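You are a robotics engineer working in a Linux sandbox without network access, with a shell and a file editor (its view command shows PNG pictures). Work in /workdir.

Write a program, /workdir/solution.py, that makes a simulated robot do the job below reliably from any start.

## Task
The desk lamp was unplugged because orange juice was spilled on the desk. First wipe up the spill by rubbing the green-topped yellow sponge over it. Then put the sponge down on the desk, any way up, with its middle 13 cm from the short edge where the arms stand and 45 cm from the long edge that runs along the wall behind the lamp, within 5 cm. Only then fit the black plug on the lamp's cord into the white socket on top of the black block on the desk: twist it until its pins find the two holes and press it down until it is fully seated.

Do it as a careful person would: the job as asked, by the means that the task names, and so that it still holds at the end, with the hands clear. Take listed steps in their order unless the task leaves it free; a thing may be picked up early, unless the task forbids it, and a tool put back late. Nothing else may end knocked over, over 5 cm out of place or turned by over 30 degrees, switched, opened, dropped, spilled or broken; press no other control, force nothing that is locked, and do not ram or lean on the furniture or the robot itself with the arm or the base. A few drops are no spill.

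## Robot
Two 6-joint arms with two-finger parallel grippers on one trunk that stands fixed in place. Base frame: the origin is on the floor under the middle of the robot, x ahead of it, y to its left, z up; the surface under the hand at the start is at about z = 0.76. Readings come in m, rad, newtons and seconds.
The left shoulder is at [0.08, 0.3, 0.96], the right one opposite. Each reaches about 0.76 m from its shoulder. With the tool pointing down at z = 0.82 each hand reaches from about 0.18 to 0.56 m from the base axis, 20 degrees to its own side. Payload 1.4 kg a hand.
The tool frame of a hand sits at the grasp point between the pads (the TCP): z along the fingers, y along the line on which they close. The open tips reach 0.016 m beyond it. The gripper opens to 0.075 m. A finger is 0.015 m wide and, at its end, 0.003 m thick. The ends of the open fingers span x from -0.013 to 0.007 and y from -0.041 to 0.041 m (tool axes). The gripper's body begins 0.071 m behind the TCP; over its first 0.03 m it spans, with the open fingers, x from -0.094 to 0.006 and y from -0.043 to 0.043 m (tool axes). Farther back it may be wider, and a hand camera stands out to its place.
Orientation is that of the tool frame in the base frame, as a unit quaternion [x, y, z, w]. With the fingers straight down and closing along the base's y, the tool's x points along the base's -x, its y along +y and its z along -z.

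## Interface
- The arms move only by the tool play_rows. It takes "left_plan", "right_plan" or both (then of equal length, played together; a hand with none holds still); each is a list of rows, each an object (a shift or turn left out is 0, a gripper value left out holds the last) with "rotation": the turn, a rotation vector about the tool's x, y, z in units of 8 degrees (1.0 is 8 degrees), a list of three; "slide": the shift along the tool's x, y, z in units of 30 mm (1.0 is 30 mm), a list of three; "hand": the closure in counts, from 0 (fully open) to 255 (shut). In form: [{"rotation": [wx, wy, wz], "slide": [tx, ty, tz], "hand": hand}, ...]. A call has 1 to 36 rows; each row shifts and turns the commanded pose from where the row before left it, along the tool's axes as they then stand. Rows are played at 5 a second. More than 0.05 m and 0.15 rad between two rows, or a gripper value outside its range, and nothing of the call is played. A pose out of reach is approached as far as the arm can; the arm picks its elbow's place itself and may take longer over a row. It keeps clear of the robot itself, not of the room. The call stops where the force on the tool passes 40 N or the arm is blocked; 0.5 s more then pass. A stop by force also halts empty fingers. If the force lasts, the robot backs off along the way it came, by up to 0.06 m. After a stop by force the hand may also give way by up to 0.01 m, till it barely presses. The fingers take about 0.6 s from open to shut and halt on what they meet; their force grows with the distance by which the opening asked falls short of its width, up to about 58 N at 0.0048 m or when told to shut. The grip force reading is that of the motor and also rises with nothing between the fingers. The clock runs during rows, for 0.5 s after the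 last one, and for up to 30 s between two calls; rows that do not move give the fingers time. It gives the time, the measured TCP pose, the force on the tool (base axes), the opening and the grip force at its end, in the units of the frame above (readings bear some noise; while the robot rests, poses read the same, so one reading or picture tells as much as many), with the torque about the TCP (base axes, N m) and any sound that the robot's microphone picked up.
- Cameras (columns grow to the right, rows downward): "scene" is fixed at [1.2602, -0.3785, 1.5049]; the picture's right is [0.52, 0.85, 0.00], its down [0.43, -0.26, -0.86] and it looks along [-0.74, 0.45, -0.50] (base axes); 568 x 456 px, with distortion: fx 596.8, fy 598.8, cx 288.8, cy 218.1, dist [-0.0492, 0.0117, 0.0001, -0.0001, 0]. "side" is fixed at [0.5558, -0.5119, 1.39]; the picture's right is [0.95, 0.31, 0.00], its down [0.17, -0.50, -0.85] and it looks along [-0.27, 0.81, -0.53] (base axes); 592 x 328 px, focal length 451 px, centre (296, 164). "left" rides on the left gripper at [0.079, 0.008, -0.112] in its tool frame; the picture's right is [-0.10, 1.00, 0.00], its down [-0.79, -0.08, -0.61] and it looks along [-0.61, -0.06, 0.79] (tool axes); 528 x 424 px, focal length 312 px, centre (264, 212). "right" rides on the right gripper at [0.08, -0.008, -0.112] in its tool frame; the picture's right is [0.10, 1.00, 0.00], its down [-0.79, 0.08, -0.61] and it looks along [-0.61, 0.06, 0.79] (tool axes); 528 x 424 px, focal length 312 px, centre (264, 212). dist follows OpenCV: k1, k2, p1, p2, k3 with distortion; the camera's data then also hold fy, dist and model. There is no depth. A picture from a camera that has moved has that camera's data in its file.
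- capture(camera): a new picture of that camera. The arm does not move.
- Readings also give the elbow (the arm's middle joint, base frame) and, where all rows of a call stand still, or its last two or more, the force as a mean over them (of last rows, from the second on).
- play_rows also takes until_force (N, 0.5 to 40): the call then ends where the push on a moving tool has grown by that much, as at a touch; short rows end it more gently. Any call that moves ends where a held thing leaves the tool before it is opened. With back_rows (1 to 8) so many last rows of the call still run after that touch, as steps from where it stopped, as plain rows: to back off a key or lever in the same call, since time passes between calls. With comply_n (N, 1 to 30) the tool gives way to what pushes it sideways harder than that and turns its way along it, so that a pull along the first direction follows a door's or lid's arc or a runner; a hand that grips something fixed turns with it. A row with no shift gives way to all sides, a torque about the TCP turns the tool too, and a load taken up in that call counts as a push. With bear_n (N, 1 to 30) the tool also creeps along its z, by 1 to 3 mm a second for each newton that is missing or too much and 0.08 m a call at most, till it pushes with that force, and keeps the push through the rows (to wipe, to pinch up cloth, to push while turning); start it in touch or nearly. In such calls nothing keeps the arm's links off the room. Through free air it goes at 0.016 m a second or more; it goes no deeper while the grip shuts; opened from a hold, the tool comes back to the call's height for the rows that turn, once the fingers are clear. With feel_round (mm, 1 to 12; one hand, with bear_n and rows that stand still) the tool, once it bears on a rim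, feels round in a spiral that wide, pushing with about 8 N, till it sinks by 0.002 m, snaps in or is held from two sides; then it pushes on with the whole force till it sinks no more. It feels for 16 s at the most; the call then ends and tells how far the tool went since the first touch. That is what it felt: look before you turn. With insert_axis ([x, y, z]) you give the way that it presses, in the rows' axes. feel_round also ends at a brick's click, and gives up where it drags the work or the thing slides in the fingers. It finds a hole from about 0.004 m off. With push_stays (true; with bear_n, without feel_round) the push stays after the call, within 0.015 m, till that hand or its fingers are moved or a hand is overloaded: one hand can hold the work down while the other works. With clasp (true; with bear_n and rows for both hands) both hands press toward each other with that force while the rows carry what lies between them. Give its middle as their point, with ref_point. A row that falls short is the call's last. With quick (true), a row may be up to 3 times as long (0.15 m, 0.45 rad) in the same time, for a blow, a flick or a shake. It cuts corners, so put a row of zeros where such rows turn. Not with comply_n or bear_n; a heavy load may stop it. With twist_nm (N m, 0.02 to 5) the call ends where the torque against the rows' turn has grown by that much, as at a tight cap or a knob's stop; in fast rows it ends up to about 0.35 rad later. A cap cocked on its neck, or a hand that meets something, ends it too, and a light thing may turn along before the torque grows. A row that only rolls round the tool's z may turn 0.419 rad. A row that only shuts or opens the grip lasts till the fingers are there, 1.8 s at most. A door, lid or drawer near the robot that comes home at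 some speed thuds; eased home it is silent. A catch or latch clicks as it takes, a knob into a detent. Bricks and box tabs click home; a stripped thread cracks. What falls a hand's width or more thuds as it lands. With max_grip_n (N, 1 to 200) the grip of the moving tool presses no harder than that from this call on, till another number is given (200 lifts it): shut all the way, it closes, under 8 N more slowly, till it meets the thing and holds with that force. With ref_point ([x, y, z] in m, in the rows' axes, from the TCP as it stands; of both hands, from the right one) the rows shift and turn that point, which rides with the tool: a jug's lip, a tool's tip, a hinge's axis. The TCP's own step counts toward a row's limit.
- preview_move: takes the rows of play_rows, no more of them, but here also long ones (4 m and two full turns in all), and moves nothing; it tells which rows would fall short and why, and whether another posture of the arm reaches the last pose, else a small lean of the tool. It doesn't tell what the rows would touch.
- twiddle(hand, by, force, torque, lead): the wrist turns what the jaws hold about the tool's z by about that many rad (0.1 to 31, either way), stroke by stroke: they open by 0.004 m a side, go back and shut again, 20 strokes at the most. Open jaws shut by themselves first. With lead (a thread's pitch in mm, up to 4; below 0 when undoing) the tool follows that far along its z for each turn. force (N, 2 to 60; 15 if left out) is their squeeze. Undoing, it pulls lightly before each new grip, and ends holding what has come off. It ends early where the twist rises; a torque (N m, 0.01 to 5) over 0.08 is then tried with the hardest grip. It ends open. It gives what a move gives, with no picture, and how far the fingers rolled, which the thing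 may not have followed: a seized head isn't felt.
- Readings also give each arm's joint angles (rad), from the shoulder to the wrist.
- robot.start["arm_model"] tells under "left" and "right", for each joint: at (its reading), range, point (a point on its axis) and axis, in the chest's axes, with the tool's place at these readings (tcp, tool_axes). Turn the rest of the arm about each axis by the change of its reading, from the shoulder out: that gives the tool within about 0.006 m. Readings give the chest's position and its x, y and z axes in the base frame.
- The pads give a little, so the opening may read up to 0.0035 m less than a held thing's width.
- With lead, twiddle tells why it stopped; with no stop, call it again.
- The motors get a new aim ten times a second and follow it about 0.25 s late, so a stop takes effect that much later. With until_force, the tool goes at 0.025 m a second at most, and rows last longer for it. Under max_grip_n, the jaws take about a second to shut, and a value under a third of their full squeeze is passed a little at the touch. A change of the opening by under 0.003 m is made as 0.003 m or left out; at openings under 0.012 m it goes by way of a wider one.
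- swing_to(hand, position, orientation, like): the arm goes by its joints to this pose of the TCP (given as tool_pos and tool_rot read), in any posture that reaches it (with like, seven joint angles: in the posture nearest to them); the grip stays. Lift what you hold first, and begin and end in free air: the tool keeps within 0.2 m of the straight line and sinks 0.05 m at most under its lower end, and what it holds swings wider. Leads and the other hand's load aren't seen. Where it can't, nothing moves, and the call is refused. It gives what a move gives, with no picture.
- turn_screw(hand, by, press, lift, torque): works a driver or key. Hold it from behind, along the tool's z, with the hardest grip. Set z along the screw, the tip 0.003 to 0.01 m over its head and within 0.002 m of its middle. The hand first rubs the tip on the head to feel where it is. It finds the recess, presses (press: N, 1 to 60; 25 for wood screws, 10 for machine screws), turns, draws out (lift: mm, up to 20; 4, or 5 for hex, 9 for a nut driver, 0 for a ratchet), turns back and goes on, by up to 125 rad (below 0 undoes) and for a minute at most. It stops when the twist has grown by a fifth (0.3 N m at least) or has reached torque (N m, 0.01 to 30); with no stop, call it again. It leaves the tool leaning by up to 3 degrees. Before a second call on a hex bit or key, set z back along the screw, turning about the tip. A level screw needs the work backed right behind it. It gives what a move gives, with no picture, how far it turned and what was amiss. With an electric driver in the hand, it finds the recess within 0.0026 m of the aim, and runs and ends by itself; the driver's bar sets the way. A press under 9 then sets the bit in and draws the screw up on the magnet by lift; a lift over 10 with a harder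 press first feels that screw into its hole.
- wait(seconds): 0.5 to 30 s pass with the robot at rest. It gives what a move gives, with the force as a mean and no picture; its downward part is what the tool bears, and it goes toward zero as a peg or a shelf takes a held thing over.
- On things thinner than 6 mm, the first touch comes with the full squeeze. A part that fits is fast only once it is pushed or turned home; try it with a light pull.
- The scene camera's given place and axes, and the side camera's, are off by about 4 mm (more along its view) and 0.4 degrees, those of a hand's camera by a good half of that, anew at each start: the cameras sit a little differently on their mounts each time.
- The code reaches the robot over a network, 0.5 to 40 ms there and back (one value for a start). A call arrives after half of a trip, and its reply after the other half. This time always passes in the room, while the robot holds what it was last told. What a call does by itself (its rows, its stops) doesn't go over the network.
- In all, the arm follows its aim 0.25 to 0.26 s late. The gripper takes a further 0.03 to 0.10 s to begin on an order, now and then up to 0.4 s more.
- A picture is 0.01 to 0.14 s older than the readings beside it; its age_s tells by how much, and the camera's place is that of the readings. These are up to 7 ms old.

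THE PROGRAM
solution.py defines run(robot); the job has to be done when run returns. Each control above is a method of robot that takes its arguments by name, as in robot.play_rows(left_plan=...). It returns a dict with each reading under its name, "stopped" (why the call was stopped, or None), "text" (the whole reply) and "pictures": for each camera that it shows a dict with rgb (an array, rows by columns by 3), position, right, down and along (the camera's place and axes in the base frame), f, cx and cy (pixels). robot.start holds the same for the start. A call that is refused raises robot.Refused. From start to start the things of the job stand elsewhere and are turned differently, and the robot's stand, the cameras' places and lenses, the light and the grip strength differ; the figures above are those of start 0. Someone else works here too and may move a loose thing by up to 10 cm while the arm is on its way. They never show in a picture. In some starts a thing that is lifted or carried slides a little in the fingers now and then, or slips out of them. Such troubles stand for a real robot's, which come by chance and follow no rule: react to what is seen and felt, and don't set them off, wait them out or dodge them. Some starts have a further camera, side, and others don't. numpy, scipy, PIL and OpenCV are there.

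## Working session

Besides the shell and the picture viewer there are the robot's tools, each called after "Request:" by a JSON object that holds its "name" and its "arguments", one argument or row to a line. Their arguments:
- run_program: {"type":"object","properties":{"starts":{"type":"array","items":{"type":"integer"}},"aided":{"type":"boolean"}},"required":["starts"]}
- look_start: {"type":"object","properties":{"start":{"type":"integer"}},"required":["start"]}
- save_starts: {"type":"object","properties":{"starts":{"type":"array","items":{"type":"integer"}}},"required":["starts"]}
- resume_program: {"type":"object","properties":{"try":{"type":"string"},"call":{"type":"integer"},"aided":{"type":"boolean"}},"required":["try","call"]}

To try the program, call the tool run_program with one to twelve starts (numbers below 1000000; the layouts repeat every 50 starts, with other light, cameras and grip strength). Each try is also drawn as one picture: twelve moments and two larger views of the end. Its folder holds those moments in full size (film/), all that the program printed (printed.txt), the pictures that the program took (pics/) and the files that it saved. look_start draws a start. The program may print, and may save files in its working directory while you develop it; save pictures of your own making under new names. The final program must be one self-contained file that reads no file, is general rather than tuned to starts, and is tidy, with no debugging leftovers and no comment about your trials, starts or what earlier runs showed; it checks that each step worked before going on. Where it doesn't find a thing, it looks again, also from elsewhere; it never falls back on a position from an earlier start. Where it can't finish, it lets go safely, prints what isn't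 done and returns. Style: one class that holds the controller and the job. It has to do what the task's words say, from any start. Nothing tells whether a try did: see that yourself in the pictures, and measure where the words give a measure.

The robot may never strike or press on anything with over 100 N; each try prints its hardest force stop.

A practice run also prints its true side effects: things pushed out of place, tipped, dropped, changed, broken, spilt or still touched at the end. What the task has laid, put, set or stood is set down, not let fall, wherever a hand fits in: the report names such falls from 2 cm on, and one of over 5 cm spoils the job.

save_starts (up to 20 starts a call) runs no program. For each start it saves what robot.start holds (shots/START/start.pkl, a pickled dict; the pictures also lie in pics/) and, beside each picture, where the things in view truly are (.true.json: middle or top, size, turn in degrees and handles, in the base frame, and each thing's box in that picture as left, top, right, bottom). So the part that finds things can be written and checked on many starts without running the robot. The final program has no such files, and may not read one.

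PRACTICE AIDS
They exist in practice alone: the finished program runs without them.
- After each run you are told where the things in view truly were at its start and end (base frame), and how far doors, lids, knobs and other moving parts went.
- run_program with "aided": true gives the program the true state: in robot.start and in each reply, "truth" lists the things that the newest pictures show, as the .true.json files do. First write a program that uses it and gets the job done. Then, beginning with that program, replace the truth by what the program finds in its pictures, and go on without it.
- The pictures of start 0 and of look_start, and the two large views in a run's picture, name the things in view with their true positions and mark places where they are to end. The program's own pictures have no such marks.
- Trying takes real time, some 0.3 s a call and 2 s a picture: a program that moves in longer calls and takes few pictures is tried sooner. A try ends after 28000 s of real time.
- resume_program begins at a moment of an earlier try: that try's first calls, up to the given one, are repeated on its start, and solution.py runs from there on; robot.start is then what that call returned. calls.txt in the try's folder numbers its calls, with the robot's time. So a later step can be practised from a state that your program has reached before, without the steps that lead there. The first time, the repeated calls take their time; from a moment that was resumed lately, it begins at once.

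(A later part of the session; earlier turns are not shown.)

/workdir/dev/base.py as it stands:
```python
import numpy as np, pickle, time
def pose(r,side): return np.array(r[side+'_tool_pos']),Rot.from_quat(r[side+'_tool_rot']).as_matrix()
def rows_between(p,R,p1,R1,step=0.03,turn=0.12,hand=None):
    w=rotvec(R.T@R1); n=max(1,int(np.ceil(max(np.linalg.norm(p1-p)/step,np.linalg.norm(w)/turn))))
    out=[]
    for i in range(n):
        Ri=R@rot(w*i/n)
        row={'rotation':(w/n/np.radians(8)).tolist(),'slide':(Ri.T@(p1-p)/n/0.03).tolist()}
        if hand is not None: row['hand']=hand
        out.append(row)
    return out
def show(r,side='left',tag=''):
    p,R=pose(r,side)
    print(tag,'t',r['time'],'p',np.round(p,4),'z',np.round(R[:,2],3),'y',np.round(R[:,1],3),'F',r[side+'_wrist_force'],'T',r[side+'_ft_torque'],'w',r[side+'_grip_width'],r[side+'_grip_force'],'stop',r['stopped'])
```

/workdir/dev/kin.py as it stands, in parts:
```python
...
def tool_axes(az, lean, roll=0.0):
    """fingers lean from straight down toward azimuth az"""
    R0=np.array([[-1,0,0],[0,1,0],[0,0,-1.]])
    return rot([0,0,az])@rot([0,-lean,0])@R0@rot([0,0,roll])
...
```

Request:
{"name": "run_program", "arguments": {
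  "starts": [5],
  "aided": true
}}

```text
start 5: the program ran to its end; ended at 21 s after 31 calls; force stops 0; side effects: sponge was laid on the spill, not wiped over it; picture: runs/004_start5/film.png
truly, at the start (base frame, m): sponge middle [0.38, 0.21, 0.776]; desk middle [1.185, -0.23, 0.38], turned 0.0 degrees; lamp plug middle [0.604, 0.177, 0.789], turned 103.0 degrees; desk socket middle [0.58, 0.33, 0.794], turned 0.0 degrees; coin middle [0.515, -0.19, 0.761], turned 50.0 degrees; coin middle [0.48, -0.235, 0.761], turned 150.0 degrees; magnifying glass middle [0.4, -0.31, 0.769], turned 12.0 degrees; coin middle [0.565, -0.175, 0.761], turned 100.0 degrees; coin middle [0.55, -0.23, 0.761], turned 0.0 degrees; note checker middle [0.68, 0.02, 0.804], turned 0.0 degrees
truly, at the end (base frame, m): sponge middle [0.38, 0.21, 0.776]; desk middle [1.185, -0.23, 0.38], turned 0.0 degrees; lamp plug middle [0.604, 0.177, 0.789], turned 103.0 degrees; desk socket middle [0.58, 0.33, 0.794], turned 0.0 degrees; lamp cord middle [0.72, 0.256, 0.79]; eraser middle [0.7, 0.185, 0.766], turned 25.0 degrees; desk lamp switch middle [0.88, 0.319, 0.785], turned to 12.0 degrees (shut -12.0, open 12.0); note checker middle [0.68, 0.02, 0.804], turned 0.0 degrees; note checker switch middle [0.75, 0.036, 0.851], turned to -12.0 degrees (shut -12.0, open 12.0); socket block cord middle [0.58, 0.416, 0.538]; coin middle [0.515, -0.19, 0.761], turned 50.0 degrees; coin middle [0.48, -0.235, 0.761], turned 150.0 degrees; magnifying glass middle [0.4, -0.31, 0.769], turned 12.0 degrees; coin middle [0.565, -0.175, 0.761], turned 100.0 degrees; coin middle [0.55, -0.23, 0.761], turned 0.0 degrees
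truly, parts that move: note checker switch turns from -12 (shut) to 12 (open) degrees: -12 at the start, -12 to -12 on the way, -12 at the end; desk lamp switch turns from -12 (shut) to 12 (open) degrees: 12 at the start, 12 to 12 on the way, 12 at the end
'taken', 'truth', 'pictures'] [{'name': 'lamp plug', 'centre': [0.604, 0.177, 0.789], 'size': [0.036, 0.036, 0.059], 'yaw': 103.0, 'tilt': 1, 'foot_top_z': [0.76, 0.819]}]
go [0.55 0.19 0.82] [ 0.751 -0.152 -0.643] t 15.8 p [0.5498 0.1923 0.8256] z [ 0.756 -0.155 -0.636] y [ 0.198  0.98  -0.004] F [-2.6, 1.4, 1.9] T [0.01, 0.08, 0.05] w 0.0749 0.0 stop None
left ['stopped', 'text', 'taken', 'truth', 'pictures'] [{'name': 'lamp plug', 'centre': [0.604, 0.177, 0.789], 'size': [0.036, 0.036, 0.059], 'yaw': 103.0, 'tilt': 1, 'foot_top_z': [0.76, 0.819]}]
scene ['stopped', 'text', 'taken', 'truth', 'pictures'] [{'name': 'lamp plug', 'centre': [0.604, 0.177, 0.789], 'size': [0.036, 0.036, 0.059], 'yaw': 103.0, 'tilt': 1, 'foot_top_z': [0.76, 0.819]}]
side ['stopped', 'text', 'taken', 'truth', 'pictures'] [{'name': 'lamp plug', 'centre': [0.604, 0.177, 0.789], 'size': [0.036, 0.036, 0.059], 'yaw': 103.0, 'tilt': 1, 'foot_top_z': [0.76, 0.819]}]
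go [0.52 0.2  0.92] [ 0.751 -0.152 -0.643] t 17.1 p [0.5175 0.2003 0.9112] z [ 0.738 -0.152 -0.657] y [ 0.198  0.98  -0.004] F [1.3, 0.2, -2.9] T [0.01, -0.06, 0.02] w 0.0749 0.2 stop None
go [0.56 0.32 0.88] [ 0.762  0.076 -0.643] t 18.7 p [0.5568 0.3198 0.8796] z [ 0.76   0.068 -0.646] y [-0.091  0.996 -0.003] F [-7.9, 0.2, 1.1] T [0.0, 0.06, -0.04] w 0.0749 0.1 stop None
left ['stopped', 'text', 'taken', 'truth', 'pictures'] [{'name': 'lamp plug', 'centre': [0.604, 0.177, 0.789], 'size': [0.036, 0.036, 0.059], 'yaw': 103.0, 'tilt': 1, 'foot_top_z': [0.76, 0.819]}]
go [0.58 0.33 0.85] [ 0.815  0.082 -0.574] t 19.6 p [0.5817 0.3283 0.858 ] z [ 0.82   0.083 -0.567] y [-0.104  0.995 -0.005] F [-2.3, -1.2, 2.7] T [-0.04, 0.11, 0.02] w 0.0749 0.0 stop None
left ['stopped', 'text', 'taken', 'truth', 'pictures'] [{'name': 'lamp plug', 'centre': [0.604, 0.177, 0.789], 'size': [0.036, 0.036, 0.059], 'yaw': 103.0, 'tilt': 1, 'foot_top_z': [0.76, 0.819]}]
scene ['stopped', 'text', 'taken', 'truth', 'pictures'] [{'name': 'lamp plug', 'centre': [0.604, 0.177, 0.789], 'size': [0.036, 0.036, 0.059], 'yaw': 103.0, 'tilt': 1, 'foot_top_z': [0.76, 0.819]}]
go [0.59 0.33 0.87] [ 0.421  0.042 -0.906] t 21.2 p [0.5893 0.33   0.8752] z [ 0.429  0.044 -0.902] y [-0.097  0.995  0.003] F [-12.7, -1.7, -1.1] T [0.02, -0.07, 0.07] w 0.0749 0.0 stop None
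left ['stopped', 'text', 'taken', 'truth', 'pictures'] [{'name': 'lamp plug', 'centre': [0.604, 0.177, 0.789], 'size': [0.036, 0.036, 0.059], 'yaw': 103.0, 'tilt': 1, 'foot_top_z': [0.76, 0.819]}]
```

```bash
cd /workdir; ls -R runs/004_start5 | head -70; cut -c1-260 runs/004_start5/printed.txt | head -60; cat runs/004_start5/calls.txt | cut -c1-200 | head -12
```

```text
runs/004_start5:
calls.txt
film
film.png
log.pkl
pics
printed.txt
solution.py

runs/004_start5/film:
00_0s.png
01_5s.png
02_5s.png
03_10s.png
04_10s.png
05_16s.png
06_16s.png
07_16s.png
08_16s.png
09_20s.png
10_20s.png
11_21s.png

runs/004_start5/pics:
000_left.json
000_left.png
000_right.json
000_right.png
000_scene.json
000_scene.png
000_side.json
000_side.png
019_left.json
019_left.png
021_left.json
021_left.png
024_left.json
024_left.png
025_scene.json
025_scene.png
026_side.json
026_side.png
029_left.json
029_left.png
031_left.json
031_left.png
032_scene.json
032_scene.png
034_left.json
034_left.png
/workdir/runs/004_start5 ['stopped', 'text', 'time', 'left_tool_pos', 'left_tool_rot', 'left_wrist_force', 'left_ft_torque', 'left_grip_width', 'left_grip_force', 'left_joint angles', 'left_elbow', 'right_tool_pos', 'right_tool_rot', 'right_wrist_force', 'righ
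[{'name': 'sponge', 'centre': [0.38, 0.21, 0.776], 'corners': [[0.425, 0.24, 0.763], [0.335, 0.24, 0.763], [0.335, 0.18, 0.763], [0.425, 0.18, 0.789]], 'top_z': 0.792}, {'name': 'desk', 'centre': [1.185, -0.23, 0.38], 'size': [1.87, 1.26, 0.76], 'yaw': 0.0, 't
go [0.45 0.25 0.95] [ 0.5    0.    -0.866] t 1.6 p [0.4499 0.2472 0.9539] z [ 0.502 -0.008 -0.865] y [ 0.002  1.    -0.008] F [-3.1, -1.0, 0.5] T [-0.05, 0.04, 0.01] w 0.0749 0.0 stop None
time: 1.6
left_tool_pos: [0.4499, 0.2472, 0.9539]
left_tool_rot: [0.0, 0.966, -0.004, 0.26]
left_wrist_force: [-3.1, -1.0, 0.5]
left_ft_torque: [-0.05, 0.04, 0.01]
left_grip_width: 0.0749
left_grip_force: 0.0
left_joint angles: [0.148, 0.159, 0.0, 1.798, 0.663, 1.637, 0.131]
left_elbow: [0.1208, 0.291, 1.221]
right_tool_pos: [0.2731, 0.0021, 0.9955]
right_tool_rot: [-0.003, 1.0, -0.001, 0.002]
right_wrist_force: [-0.6, -0.4, -0.1]
right_ft_torque: [-0.01, -0.02, 0.02]
right_grip_width: 0.0749
right_grip_force: 0.1
right_joint angles: [0.867, 0.506, 0.0, 1.126, 1.508, 1.574, 0.862]
right_elbow: [0.1562, -0.1871, 1.1909]
left joints allow a turn about the tool's z of: [2.269, -1.92]
chest position: [-0.0001, 0.0002, 0.9601]
chest axes: [[1.0, 0.0, 0.0], [0.0, 1.0, 0.0], [0.0, 0.0, 1.0]]
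['stopped', 'text', 'time', 'left_tool_pos', 'left_tool_rot', 'left_wrist_force', 'left_ft_torque', 'left_grip_width', 'left_grip_force', 'left_joint angles', 'left_elbow', 'right_tool_pos', 'right_tool_rot', 'right_wrist_force', 'right_ft_torque', 'right_grip
still t 2.5 p [0.4499 0.2472 0.9539] z [ 0.502 -0.008 -0.865] y [ 0.002  1.    -0.008] F [-1.1, -0.4, 0.9] T [-0.05, 0.03, 0.03] w 0.0749 0.1 stop None
still t 3.4 p [0.4499 0.2472 0.9539] z [ 0.502 -0.008 -0.865] y [ 0.002  1.    -0.008] F [-1.4, -1.3, 1.2] T [-0.03, 0.05, 0.04] w 0.0749 0.1 stop None
still t 4.3 p [0.4499 0.2472 0.9539] z [ 0.502 -0.008 -0.865] y [ 0.002  1.    -0.008] F [-0.2, -0.8, 1.1] T [-0.09, 0.05, 0.03] w 0.0749 0.0 stop None
go [0.45  0.25  0.953] [ 0.5    0.    -0.866] t 5.2 p [0.4499 0.2472 0.9541] z [ 0.502 -0.007 -0.865] y [ 0.     1.    -0.008] F [-2.2, -1.3, -2.0] T [-0.04, -0.04, 0.03] w 0.0749 0.0 stop None
go [0.45  0.25  0.956] [ 0.5    0.    -0.866] t 5.9 p [0.448  0.2475 0.9535] z [ 0.495 -0.006 -0.869] y [ 0.002  1.    -0.006] F [-1.9, -0.7, -1.5] T [-0.04, -0.02, -0.02] w 0.0749 0.1 stop None
go [0.45  0.25  0.959] [ 0.5    0.    -0.866] t 6.6 p [0.4495 0.2472 0.9583] z [ 0.499 -0.006 -0.867] y [ 0.002  1.    -0.006] F [-3.3, -0.7, -1.3] T [-0.06, -0.03, 0.0] w 0.0749 0.0 stop None
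go [0.45  0.25  0.962] [ 0.5    0.    -0.866] t 7.4 p [0.449  0.2475 0.9607] z [ 0.495 -0.006 -0.869] y [ 0.002  1.    -0.006] F [-5.9, -0.2, -2.6] T [-0.09, -0.1, 0.06] w 0.0749 0.0 stop None
go [0.45  0.25  0.965] [ 0.5    0.    -0.866] t 8.1 p [0.4486 0.2479 0.9623] z [ 0.493 -0.004 -0.87 ] y [ 0.001  1.    -0.004] F [-1.6, -0.1, -1.4] T [-0.05, -0.02, 0.0] w 0.0749 0.0 stop None
go [0.45  0.25  0.968] [ 0.5    0.    -0.866] t 8.8 p [0.4486 0.2477 0.9648] z [ 0.495 -0.004 -0.869] y [ 0.001  1.    -0.004] F [0.5, -0.1, -1.8] T [-0.03, -0.1, -0.01] w 0.0749 0.0 stop None
go [0.45  0.253 0.968] [ 0.5    0.    -0.866] t 9.6 p [0.449  0.251  0.9646] z [ 0.493 -0.004 -0.87 ] y [ 0.001  1.    -0.004] F [-2.0, -0.7, -1.7] T [-0.02, -0.09, 0.06] w 0.0749 0.1 stop None
go [0.45  0.256 0.968] [ 0.5    0.    -0.866] t 10.3 p [0.4494 0.2547 0.9646] z [ 0.491  0.001 -0.871] y [-0.002  1.    -0.001] F [1.2, -0.5, -0.6] T [0.0, -0.07, 0.07] w 0.0749 0.0 stop None
go [0.45  0.259 0.968] [ 0.5    0.    -0.866] t 11.0 p [0.4499 0.2579 0.9647] z [ 0.493  0.004 -0.87 ] y [-0.003  1.     0.003] F [1.5, -0.3, 0.5] T [0.01, -0.01, 0.05] w 0.0749 0.0 stop None
go [0.45  0.262 0.968] [ 0.5    0.    -0.866] t 11.8 p [0.4501 0.261  0.9646] z [ 0.493  0.007 -0.87 ] y [-0.005  1.     0.005] F [3.8, -1.5, -0.4] T [0.03, -0.04, 0.12] w 0.0749 0.0 stop None
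go [0.45  0.265 0.968] [ 0.5    0.    -0.866] t 12.5 p [0.4502 0.265  0.9648] z [ 0.493  0.007 -0.87 ] y [-0.005  1.     0.005] F [1.3, -1.1, -1.8] T [0.04, -0.05, 0.09] w 0.0749 0.1 stop None
go [0.45  0.268 0.968] [ 0.5    0.    -0.866] t 13.2 p [0.4505 0.2678 0.9647] z [ 0.491  0.006 -0.871] y [-0.003  1.     0.005] F [1.6, -1.3, 0.5] T [0.0, -0.07, 0.08] w 0.0749 0.0 stop None
left ['stopped', 'text', 'taken', 'truth', 'pictures'] [{'name': 'lamp plug', 'centre': [0.604, 0.177, 0.789], 'size': [0.036, 0.036, 0.059], 'yaw': 103.0, 'tilt': 1, 'foot_top_z': [0.76, 0.819]}]
go [0.52 0.2  0.87] [ 0.693 -0.14  -0.707] t 14.8 p [0.5204 0.204  0.8776] z [ 0.699 -0.133 -0.703] y [ 0.185  0.983 -0.003] F [-2.0, 0.3, 2.1] T [-0.01, 0.07, 0.07] w 0.0749 0.0 stop None
left ['stopped', 'text', 'taken', 'truth', 'pictures'] [{'name': 'lamp plug', 'centre': [0.604, 0.177, 0.789], 'size': [0.036, 0.036, 0.059], 'yaw': 103.0, 'tilt': 1, 'foot_top_z': [0.76, 0.819]}]
go [0.55 0.19 0.82] [ 0.751 -0.152 -0.643] t 15.8 p [0.5498 0.1923 0.8256] z [ 0.756 -0.155 -0.636] y [ 0.198  0.98  -0.004] F [-2.6, 1.4, 1.9] T [0.01, 0.08, 0.05] w 0.0749 0.0 stop None
left ['stopped', 'text', 'taken', 'truth', 'pictures'] [{'name': 'lamp plug', 'centre': [0.604, 0.177, 0.789], 'size': [0.036, 0.036, 0.059], 'yaw': 103.0, 'tilt': 1, 'foot_top_z': [0.76, 0.819]}]
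scene ['stopped', 'text', 'taken', 'truth', 'pictures'] [{'name': 'lamp plug', 'centre': [0.604, 0.177, 0.789], 'size': [0.036, 0.036, 0.059], 'yaw': 103.0, 'tilt': 1, 'foot_top_z': [0.76, 0.819]}]
side ['stopped', 'text', 'taken', 'truth', 'pictures'] [{'name': 'lamp plug', 'centre': [0.604, 0.177, 0.789], 'size': [0.036, 0.036, 0.059], 'yaw': 103.0, 'tilt': 1, 'foot_top_z': [0.76, 0.819]}]
go [0.52 0.2  0.92] [ 0.751 -0.152 -0.643] t 17.1 p [0.5175 0.2003 0.9112] z [ 0.738 -0.152 -0.657] y [ 0.198  0.98  -0.004] F [1.3, 0.2, -2.9] T [0.01, -0.06, 0.02] w 0.0749 0.2 stop None
go [0.56 0.32 0.88] [ 0.762  0.076 -0.643] t 18.7 p [0.5568 0.3198 0.8796] z [ 0.76   0.068 -0.646] y [-0.091  0.996 -0.003] F [-7.9, 0.2, 1.1] T [0.0, 0.06, -0.04] w 0.0749 0.1 stop None
left ['stopped', 'text', 'taken', 'truth', 'pictures'] [{'name': 'lamp plug', 'centre': [0.604, 0.177, 0.789], 'size': [0.036, 0.036, 0.059], 'yaw': 103.0, 'tilt': 1, 'foot_top_z': [0.76, 0.819]}]
go [0.58 0.33 0.85] [ 0.815  0.082 -0.574] t 19.6 p [0.5817 0.3283 0.858 ] z [ 0.82   0.083 -0.567] y [-0.104  0.995 -0.005] F [-2.3, -1.2, 2.7] T [-0.04, 0.11, 0.02] w 0.0749 0.0 stop None
left ['stopped', 'text', 'taken', 'truth', 'pictures'] [{'name': 'lamp plug', 'centre': [0.604, 0.177, 0.789], 'size': [0.036, 0.036, 0.059], 'yaw': 103.0, 'tilt': 1, 'foot_top_z': [0.76, 0.819]}]
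scene ['stopped', 'text', 'taken', 'truth', 'pictures'] [{'name': 'lamp plug', 'centre': [0.604, 0.177, 0.789], 'size': [0.036, 0.036, 0.059], 'yaw': 103.0, 'tilt': 1, 'foot_top_z': [0.76, 0.819]}]
go [0.59 0.33 0.87] [ 0.421  0.042 -0.906] t 21.2 p [0.5893 0.33   0.8752] z [ 0.429  0.044 -0.902] y [-0.097  0.995  0.003] F [-12.7, -1.7, -1.1] T [0.02, -0.07, 0.07] w 0.0749 0.0 stop None
left ['stopped', 'text', 'taken', 'truth', 'pictures'] [{'name': 'lamp plug', 'centre': [0.604, 0.177, 0.789], 'size': [0.036, 0.036, 0.059], 'yaw': 103.0, 'tilt': 1, 'foot_top_z': [0.76, 0.819]}]
1 1.6 s play_rows
2 2.5 s play_rows
3 3.4 s play_rows
4 4.3 s play_rows
5 5.2 s play_rows
6 5.9 s play_rows
7 6.6 s play_rows
8 7.4 s play_rows
9 8.1 s play_rows
10 8.8 s play_rows
11 9.6 s play_rows
12 10.3 s play_rows
```

View /workdir/runs/004_start5/film.png

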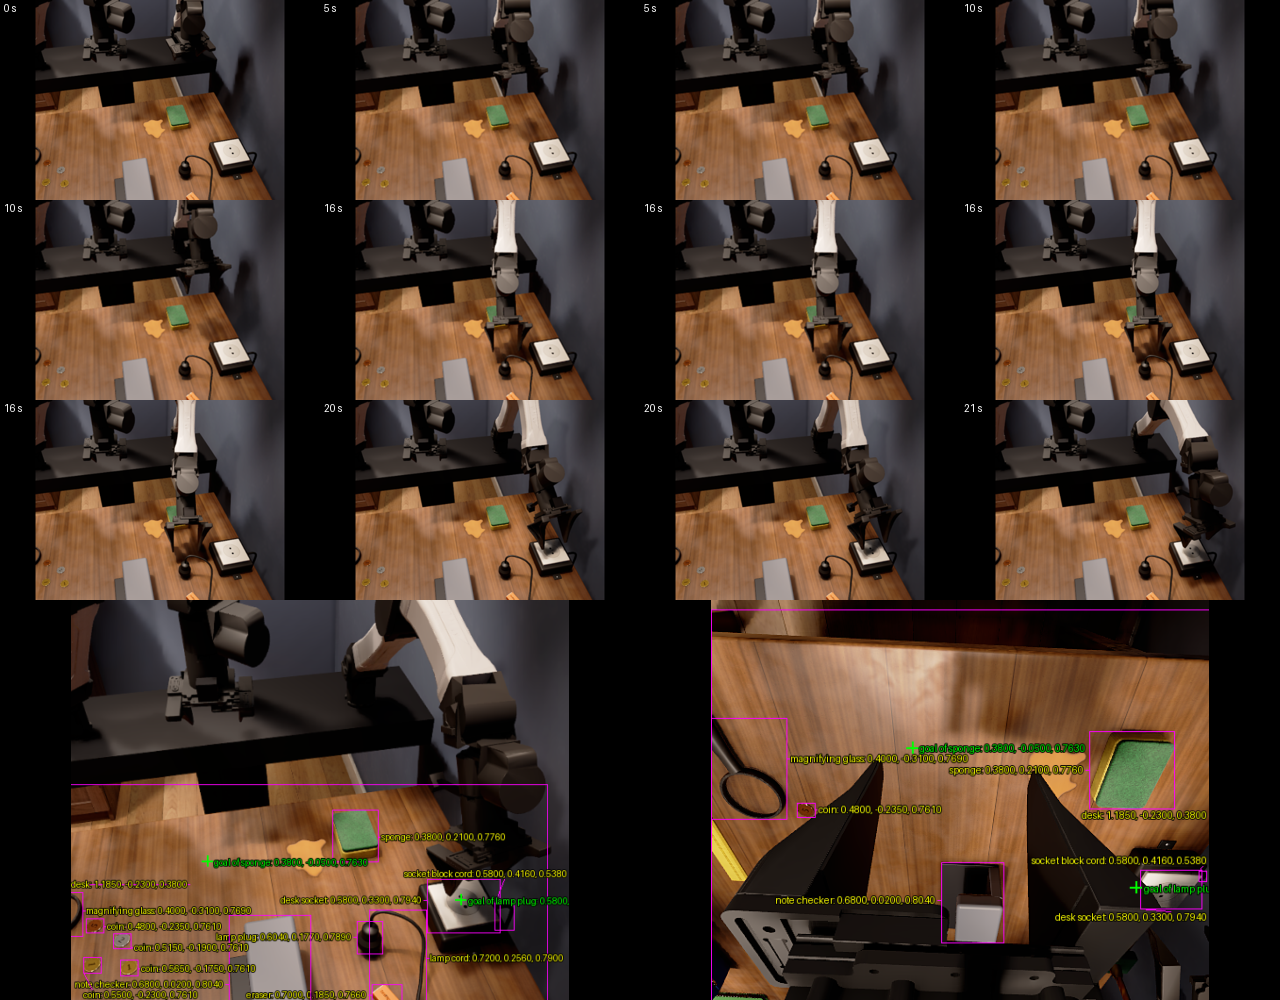

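```bash
cd /workdir && cat > dev/mont.py <<'E'
import sys,cv2,numpy as np,os
# mont.py out cols scale files... ; hand pictures are turned upright
out=sys.argv[1]; n=int(sys.argv[2]); sc=float(sys.argv[3]); ims=[]
for f in sys.argv[4:]:
    im=cv2.imread(f); b=os.path.basename(f)
    if 'left' in b or 'right' in b: im=im[::-1,::-1].copy()
    im=(255*(im/255.)**0.8).astype(np.uint8)
    im=cv2.resize(im,None,fx=sc,fy=sc,interpolation=cv2.INTER_CUBIC if sc>1 else cv2.INTER_AREA)
    cv2.putText(im,b[:-4],(5,18),0,0.6,(0,255,255),2); ims.append(im)
H=max(i.shape[0] for i in ims); W=max(i.shape[1] for i in ims)
ims=[cv2.copyMakeBorder(i,0,H-i.shape[0],0,W-i.shape[1],0) for i in ims]
while len(ims)%n: ims.append(np.zeros_like(ims[0]))
cv2.imwrite(out,np.vstack([np.hstack(ims[k:k+n]) for k in range(0,len(ims),n)]))
E
P=runs/004_start5/pics; python3 dev/mont.py /tmp/m.png 3 1.0 $P/019_left.png $P/021_left.png $P/024_left.png $P/029_left.png $P/031_left.png $P/034_left.png $P/026_side.png $P/025_scene.png $P/032_scene.png
```

```text
(no output)
```

View /tmp/m.png

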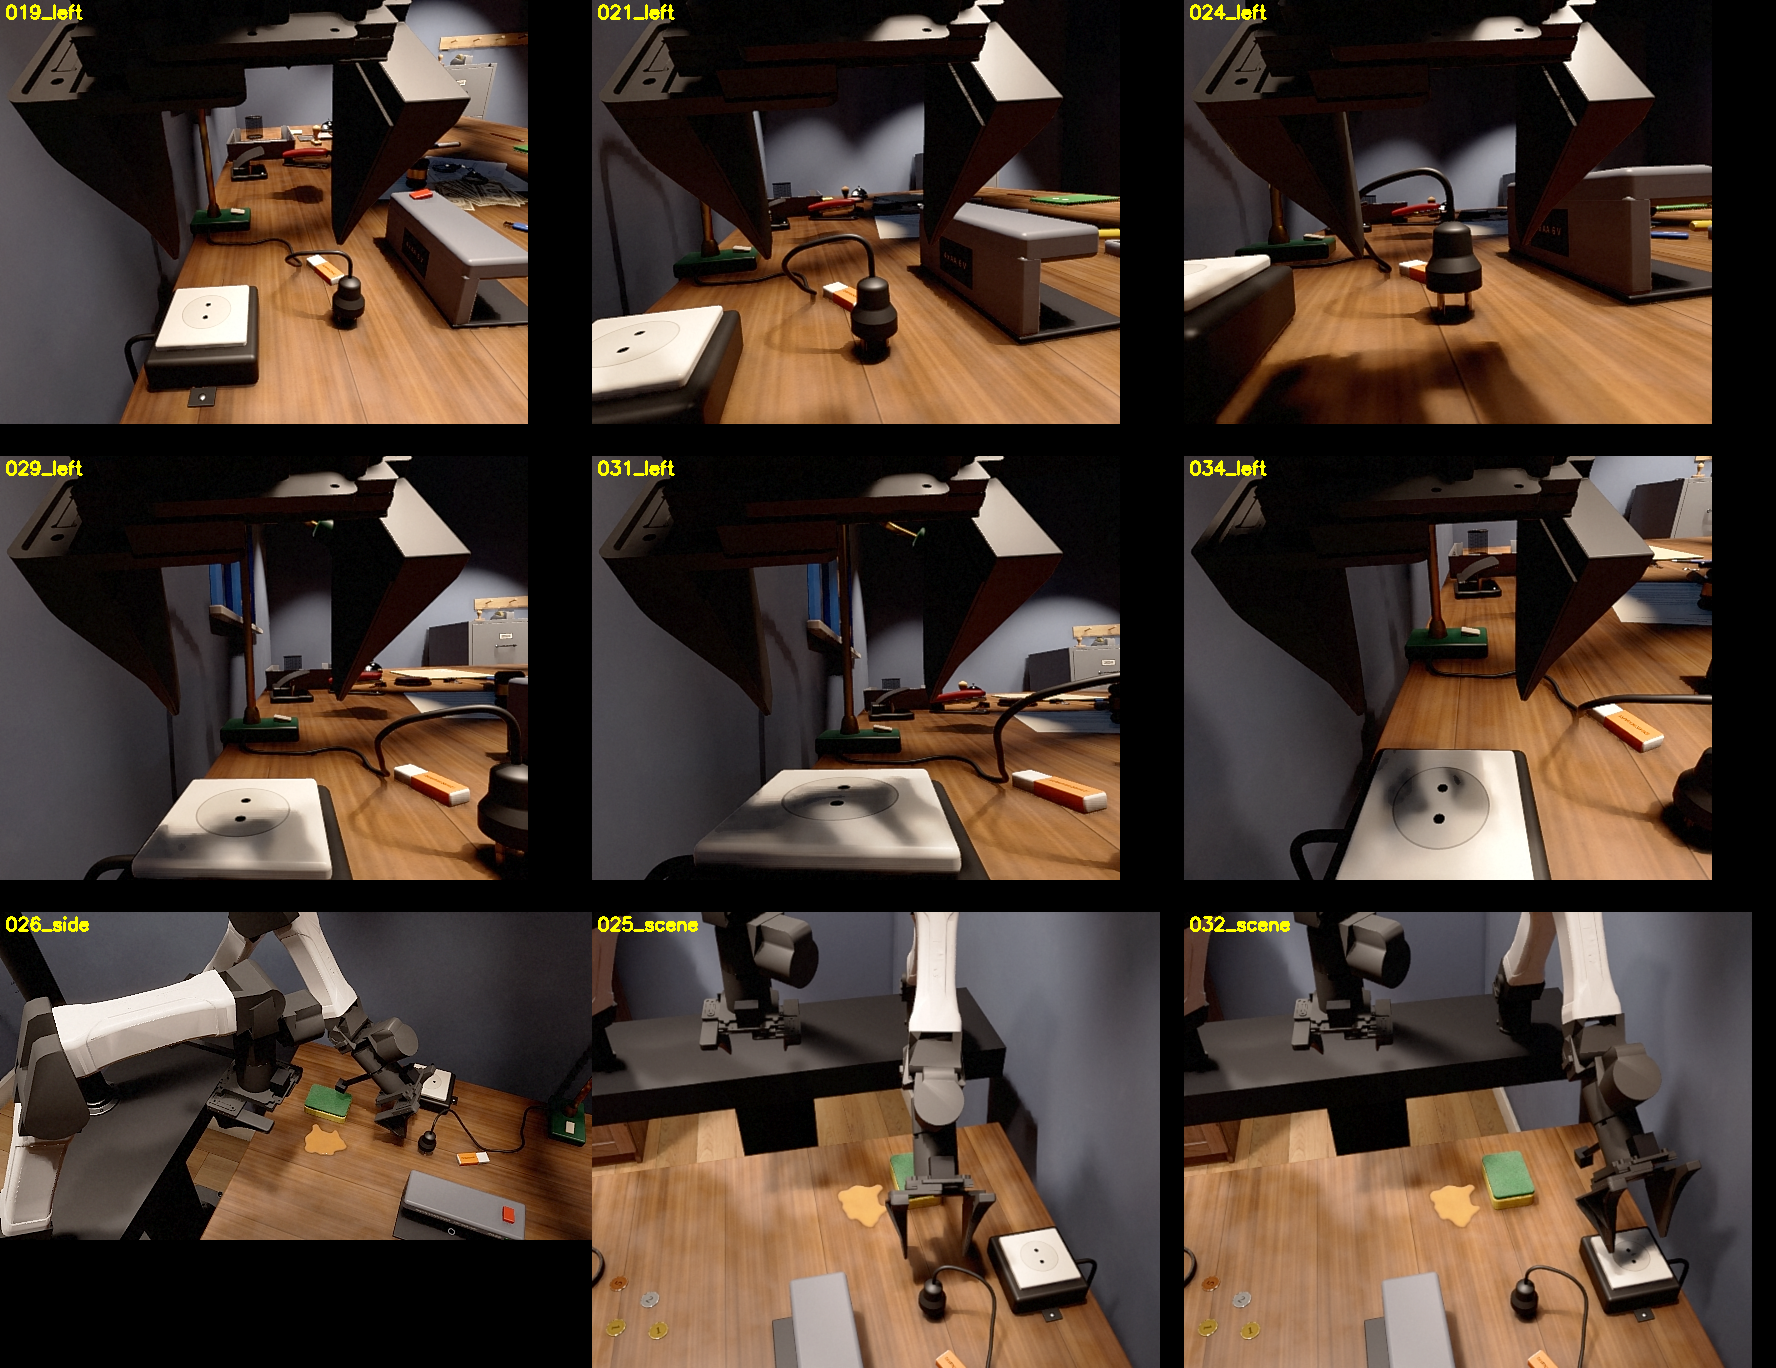

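```bash
cd /workdir && cat > /tmp/a.py <<'E'
import cv2,numpy as np,json
P='runs/004_start5/pics/'
def crop(f,x,y,w,h,s,g=0.6):
    im=cv2.imread(P+f)[::-1,::-1][y:y+h,x:x+w]
    return cv2.resize((255*(im/255.)**g).astype(np.uint8),None,fx=s,fy=s,interpolation=cv2.INTER_CUBIC)
a=crop('024_left.png',220,205,100,125,7); b=crop('034_left.png',190,280,125,125,7,1)
cv2.imwrite('/tmp/m.png',np.hstack([a,b]))
for n in ['019','021','024','029','031','034']:
    c=json.load(open(P+n+'_left.json'))
    for nm,X in [('sock',[0.58,0.33,0.805]),('plugtop',[0.604,0.177,0.819]),('plugfoot',[0.604,0.177,0.76])]:
        d=np.array(X)-c['position']; z=d@c['along']
        print(n,nm,np.round([527-(c['cx']+c['f']*(d@c['right'])/z),423-(c['cy']+c['f']*(d@c['down'])/z)],1),round(z,3),end=' | ')
    print(c['f'])
E
python3 /tmp/a.py
```

```text
019 sock [199.4 317.7] 0.316 | 019 plugtop [341.3 278.5] 0.34 | 019 plugfoot [339.  320.9] 0.363 | 312.1
021 sock [ 25.3 362.2] 0.173 | 021 plugtop [274.7 282.5] 0.232 | 021 plugfoot [279.6 356.7] 0.239 | 312.1
024 sock [-65.6 298. ] 0.132 | 024 plugtop [264.3 228. ] 0.194 | 024 plugfoot [271.  321.2] 0.196 | 312.1
029 sock [254.6 362.2] 0.165 | 029 plugtop [515.  302.5] 0.183 | 029 plugfoot [518.6 399.9] 0.186 | 312.1
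031 sock [267.5 349. ] 0.133 | 031 plugtop [581.9 281.4] 0.151 | 031 plugfoot [598.2 406.8] 0.148 | 312.1
034 sock [267.7 351.9] 0.161 | 034 plugtop [544.6 290.7] 0.172 | 034 plugfoot [511.  362.9] 0.198 | 312.1
```

View /tmp/m.png

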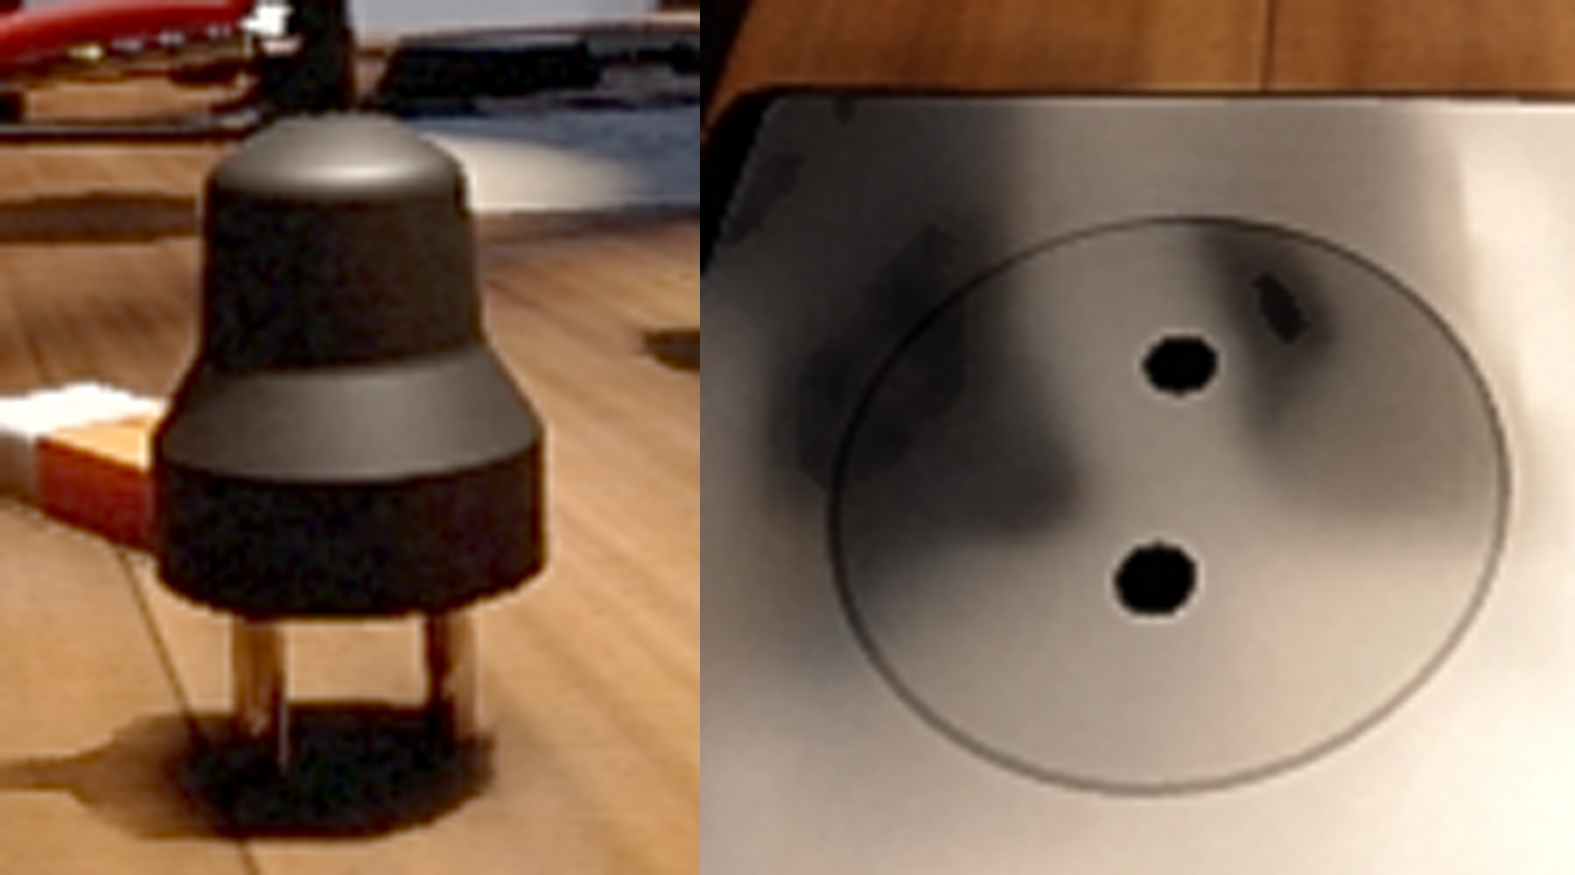

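```bash
cd /workdir && cat > /tmp/a.py <<'E'
import pickle,numpy as np
log=pickle.load(open('runs/004_start5/log.pkl','rb'))
for r in log[-14:]:
    print(list(r['pictures']), r.get('taken'), r.get('time'), r['text'][:80].replace('\n',' ') if r['pictures'] else '')
    for t in r['truth']:
        if r['pictures'] and t['name'] in('desk socket','note checker','eraser','desk lamp','lamp cord'): print('    ',t)
E
python3 /tmp/a.py | cut -c1-330 | head -40; python3 -c "import torch" ; pip list 2>/dev/null | head -30; which gcc g++ cc; free -g
```

```text
[] None 14.8 
['left']  None taken
     {'name': 'desk socket', 'centre': [0.58, 0.33, 0.794], 'size': [0.084, 0.084, 0.022], 'yaw': 0.0, 'tilt': 0, 'foot_top_z': [0.783, 0.805]}
     {'name': 'eraser', 'centre': [0.7, 0.185, 0.766], 'size': [0.062, 0.022, 0.012], 'yaw': 25.0, 'tilt': 0, 'foot_top_z': [0.76, 0.772]}
     {'name': 'lamp cord', 'centre': [0.72, 0.256, 0.79], 'corners': [[0.843, 0.37, 0.771], [0.604, 0.188, 0.851], [0.603, 0.177, 0.82], [0.843, 0.37, 0.771]], 'top_z': 0.852}
     {'name': 'note checker', 'centre': [0.68, 0.02, 0.804], 'size': [0.2, 0.1, 0.088], 'yaw': 0.0, 'tilt': 0, 'foot_top_z': [0.76, 0.848]}
[] None 15.8 
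['left']  None taken
     {'name': 'desk socket', 'centre': [0.58, 0.33, 0.794], 'size': [0.084, 0.084, 0.022], 'yaw': 0.0, 'tilt': 0, 'foot_top_z': [0.783, 0.805]}
     {'name': 'eraser', 'centre': [0.7, 0.185, 0.766], 'size': [0.062, 0.022, 0.012], 'yaw': 25.0, 'tilt': 0, 'foot_top_z': [0.76, 0.772]}
     {'name': 'lamp cord', 'centre': [0.72, 0.256, 0.79], 'corners': [[0.843, 0.37, 0.771], [0.604, 0.188, 0.851], [0.603, 0.177, 0.82], [0.843, 0.37, 0.771]], 'top_z': 0.852}
     {'name': 'note checker', 'centre': [0.68, 0.02, 0.804], 'size': [0.2, 0.1, 0.088], 'yaw': 0.0, 'tilt': 0, 'foot_top_z': [0.76, 0.848]}
['scene']  None taken
     {'name': 'desk socket', 'centre': [0.58, 0.33, 0.794], 'size': [0.084, 0.084, 0.022], 'yaw': 0.0, 'tilt': 0, 'foot_top_z': [0.783, 0.805]}
     {'name': 'eraser', 'centre': [0.7, 0.185, 0.766], 'size': [0.062, 0.022, 0.012], 'yaw': 25.0, 'tilt': 0, 'foot_top_z': [0.76, 0.772]}
     {'name': 'lamp cord', 'centre': [0.72, 0.256, 0.79], 'corners': [[0.843, 0.37, 0.771], [0.604, 0.188, 0.851], [0.603, 0.177, 0.82], [0.843, 0.37, 0.771]], 'top_z': 0.852}
     {'name': 'note checker', 'centre': [0.68, 0.02, 0.804], 'size': [0.2, 0.1, 0.088], 'yaw': 0.0, 'tilt': 0, 'foot_top_z': [0.76, 0.848]}
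['side']  None taken
     {'name': 'desk socket', 'centre': [0.58, 0.33, 0.794], 'size': [0.084, 0.084, 0.022], 'yaw': 0.0, 'tilt': 0, 'foot_top_z': [0.783, 0.805]}
     {'name': 'eraser', 'centre': [0.7, 0.185, 0.766], 'size': [0.062, 0.022, 0.012], 'yaw': 25.0, 'tilt': 0, 'foot_top_z': [0.76, 0.772]}
     {'name': 'lamp cord', 'centre': [0.72, 0.256, 0.79], 'corners': [[0.843, 0.37, 0.771], [0.604, 0.188, 0.851], [0.603, 0.177, 0.82], [0.843, 0.37, 0.771]], 'top_z': 0.852}
     {'name': 'note checker', 'centre': [0.68, 0.02, 0.804], 'size': [0.2, 0.1, 0.088], 'yaw': 0.0, 'tilt': 0, 'foot_top_z': [0.76, 0.848]}
[] None 17.1 
[] None 18.7 
['left']  None taken
     {'name': 'desk socket', 'centre': [0.58, 0.33, 0.794], 'size': [0.084, 0.084, 0.022], 'yaw': 0.0, 'tilt': 0, 'foot_top_z': [0.783, 0.805]}
     {'name': 'lamp cord', 'centre': [0.72, 0.256, 0.79], 'corners': [[0.843, 0.37, 0.771], [0.604, 0.188, 0.851], [0.603, 0.177, 0.82], [0.843, 0.37, 0.771]], 'top_z': 0.852}
     {'name': 'eraser', 'centre': [0.7, 0.185, 0.766], 'size': [0.062, 0.022, 0.012], 'yaw': 25.0, 'tilt': 0, 'foot_top_z': [0.76, 0.772]}
     {'name': 'note checker', 'centre': [0.68, 0.02, 0.804], 'size': [0.2, 0.1, 0.088], 'yaw': 0.0, 'tilt': 0, 'foot_top_z': [0.76, 0.848]}
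[] None 19.6 
['left']  None taken
     {'name': 'desk socket', 'centre': [0.58, 0.33, 0.794], 'size': [0.084, 0.084, 0.022], 'yaw': 0.0, 'tilt': 0, 'foot_top_z': [0.783, 0.805]}
     {'name': 'lamp cord', 'centre': [0.72, 0.256, 0.79], 'corners': [[0.843, 0.37, 0.771], [0.604, 0.188, 0.851], [0.603, 0.177, 0.82], [0.843, 0.37, 0.771]], 'top_z': 0.852}
     {'name': 'eraser', 'centre': [0.7, 0.185, 0.766], 'size': [0.062, 0.022, 0.012], 'yaw': 25.0, 'tilt': 0, 'foot_top_z': [0.76, 0.772]}
     {'name': 'note checker', 'centre': [0.68, 0.02, 0.804], 'size': [0.2, 0.1, 0.088], 'yaw': 0.0, 'tilt': 0, 'foot_top_z': [0.76, 0.848]}
['scene']  None taken
     {'name': 'desk socket', 'centre': [0.58, 0.33, 0.794], 'size': [0.084, 0.084, 0.022], 'yaw': 0.0, 'tilt': 0, 'foot_top_z': [0.783, 0.805]}
     {'name': 'lamp cord', 'centre': [0.72, 0.256, 0.79], 'corners': [[0.843, 0.37, 0.771], [0.604, 0.188, 0.851], [0.603, 0.177, 0.82], [0.843, 0.37, 0.771]], 'top_z': 0.852}
     {'name': 'eraser', 'centre': [0.7, 0.185, 0.766], 'size': [0.062, 0.022, 0.012], 'yaw': 25.0, 'tilt': 0, 'foot_top_z': [0.76, 0.772]}
     {'name': 'note checker', 'centre': [0.68, 0.02, 0.804], 'size': [0.2, 0.1, 0.088], 'yaw': 0.0, 'tilt': 0, 'foot_top_z': [0.76, 0.848]}
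               total        used        free      shared  buff/cache   available
Mem:               3           0           3           0           0           3
Swap:              0           0           0Traceback (most recent call last):
  File "<string>", line 1, in <module>
    import torch
ModuleNotFoundError: No module named 'torch'
which: no gcc in (/usr/local/sbin:/usr/local/bin:/usr/sbin:/usr/bin:/sbin:/bin)
which: no g++ in (/usr/local/sbin:/usr/local/bin:/usr/sbin:/usr/bin:/sbin:/bin)
which: no cc in (/usr/local/sbin:/usr/local/bin:/usr/sbin:/usr/bin:/sbin:/bin)
```

```bash
cd /workdir && cat >> dev/base.py <<'E'
class Dev:
    def __init__(s,robot,side='left'):
        s.robot=robot; s.side=side; s.r=robot.start; s.truth=s.r.get('truth'); s.log=[]
    def pose(s): return pose(s.r,s.side)
    def play(s,rows,tag='',**kw):
        s.r=s.robot.play_rows(**{s.side+'_plan':rows},**kw)
        s.truth=s.r.get('truth'); show(s.r,s.side,tag)
        ex=[l for l in s.r['text'].split('\n') if not l.startswith(('left','right','time','chest'))]
        if ex: print('     ',ex)
        return s.r
    def go(s,p1,R1=None,n=1,step=0.03,turn=0.12,hand=None,tag='go',**kw):
        for _ in range(n):
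            p,R=s.pose()
            s.play(rows_between(p,R,np.array(p1),R if R1 is None else R1,step,turn,hand),tag,**kw)
    def rel(s,d,step=0.03,tag='rel',**kw):
        p,R=s.pose(); s.play(rows_between(p,R,p+d,R,step),tag,**kw)
    def grip(s,h,**kw): s.play([{'hand':h}]*2,'grip',**kw)
    def cap(s,c=None):
        q=s.robot.capture(camera=c or s.side); s.truth=q.get('truth')
        s.log.append((s.r,q)); s.plug(); return q
    def thing(s,n):
        for t in s.truth or []:
            if t['name']==n: return t
    def plug(s):
        t=s.thing('lamp plug'); c=s.thing('lamp cord')
        if t: print('   plug',t['centre'],t['yaw'],t['tilt'],t['foot_top_z'], c and c['corners'])
        return t
E
cat > dev/e2.py <<'E'
def run(robot):
    d=Dev(robot); D=np.radians
    t=d.plug(); c=np.array(t['centre']); yaw=t['yaw']
    az=D(-20); R=tool_axes(az,D(50))
    g=np.array([c[0],c[1],0.812])
    d.go(g-0.05*R[:,2]+[0,0,0.02],R,n=2); d.cap()
    d.go(g,R,n=2,step=0.01); d.cap(); d.cap('scene')
    d.grip(255); d.plug(); d.cap()
    d.rel([0,0,0.05],step=0.015); d.plug(); d.cap(); d.cap('scene')
    p,R=d.pose()
    d.go(p+[-0.04,0,0],tool_axes(D(20),D(50))); d.plug(); d.cap()
    d.rel([0,0,-0.06],step=0.004,until_force=4); d.plug(); d.cap()
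    d.grip(130); d.plug(); d.cap()
    d.play([{}]*10); d.plug()
    d.grip(0); d.plug(); d.play([{}]*10); d.plug(); d.cap();d.cap('scene')
    p,R=d.pose()
    d.rel(-0.06*R[:,2]); d.plug(); d.cap()
    d.go([0.52,0.12,0.90],tool_axes(D(0),D(70)),hand=255)
    d.rel([0,0,-0.13],step=0.005,until_force=8); d.cap(); d.cap('side'); d.cap('scene')
    d.rel([0,0,0.05])
    pickle.dump(d.log,open('log.pkl','wb'))
E
cat dev/kin.py dev/base.py dev/e2.py > solution.py
```

```text
(no output)
```

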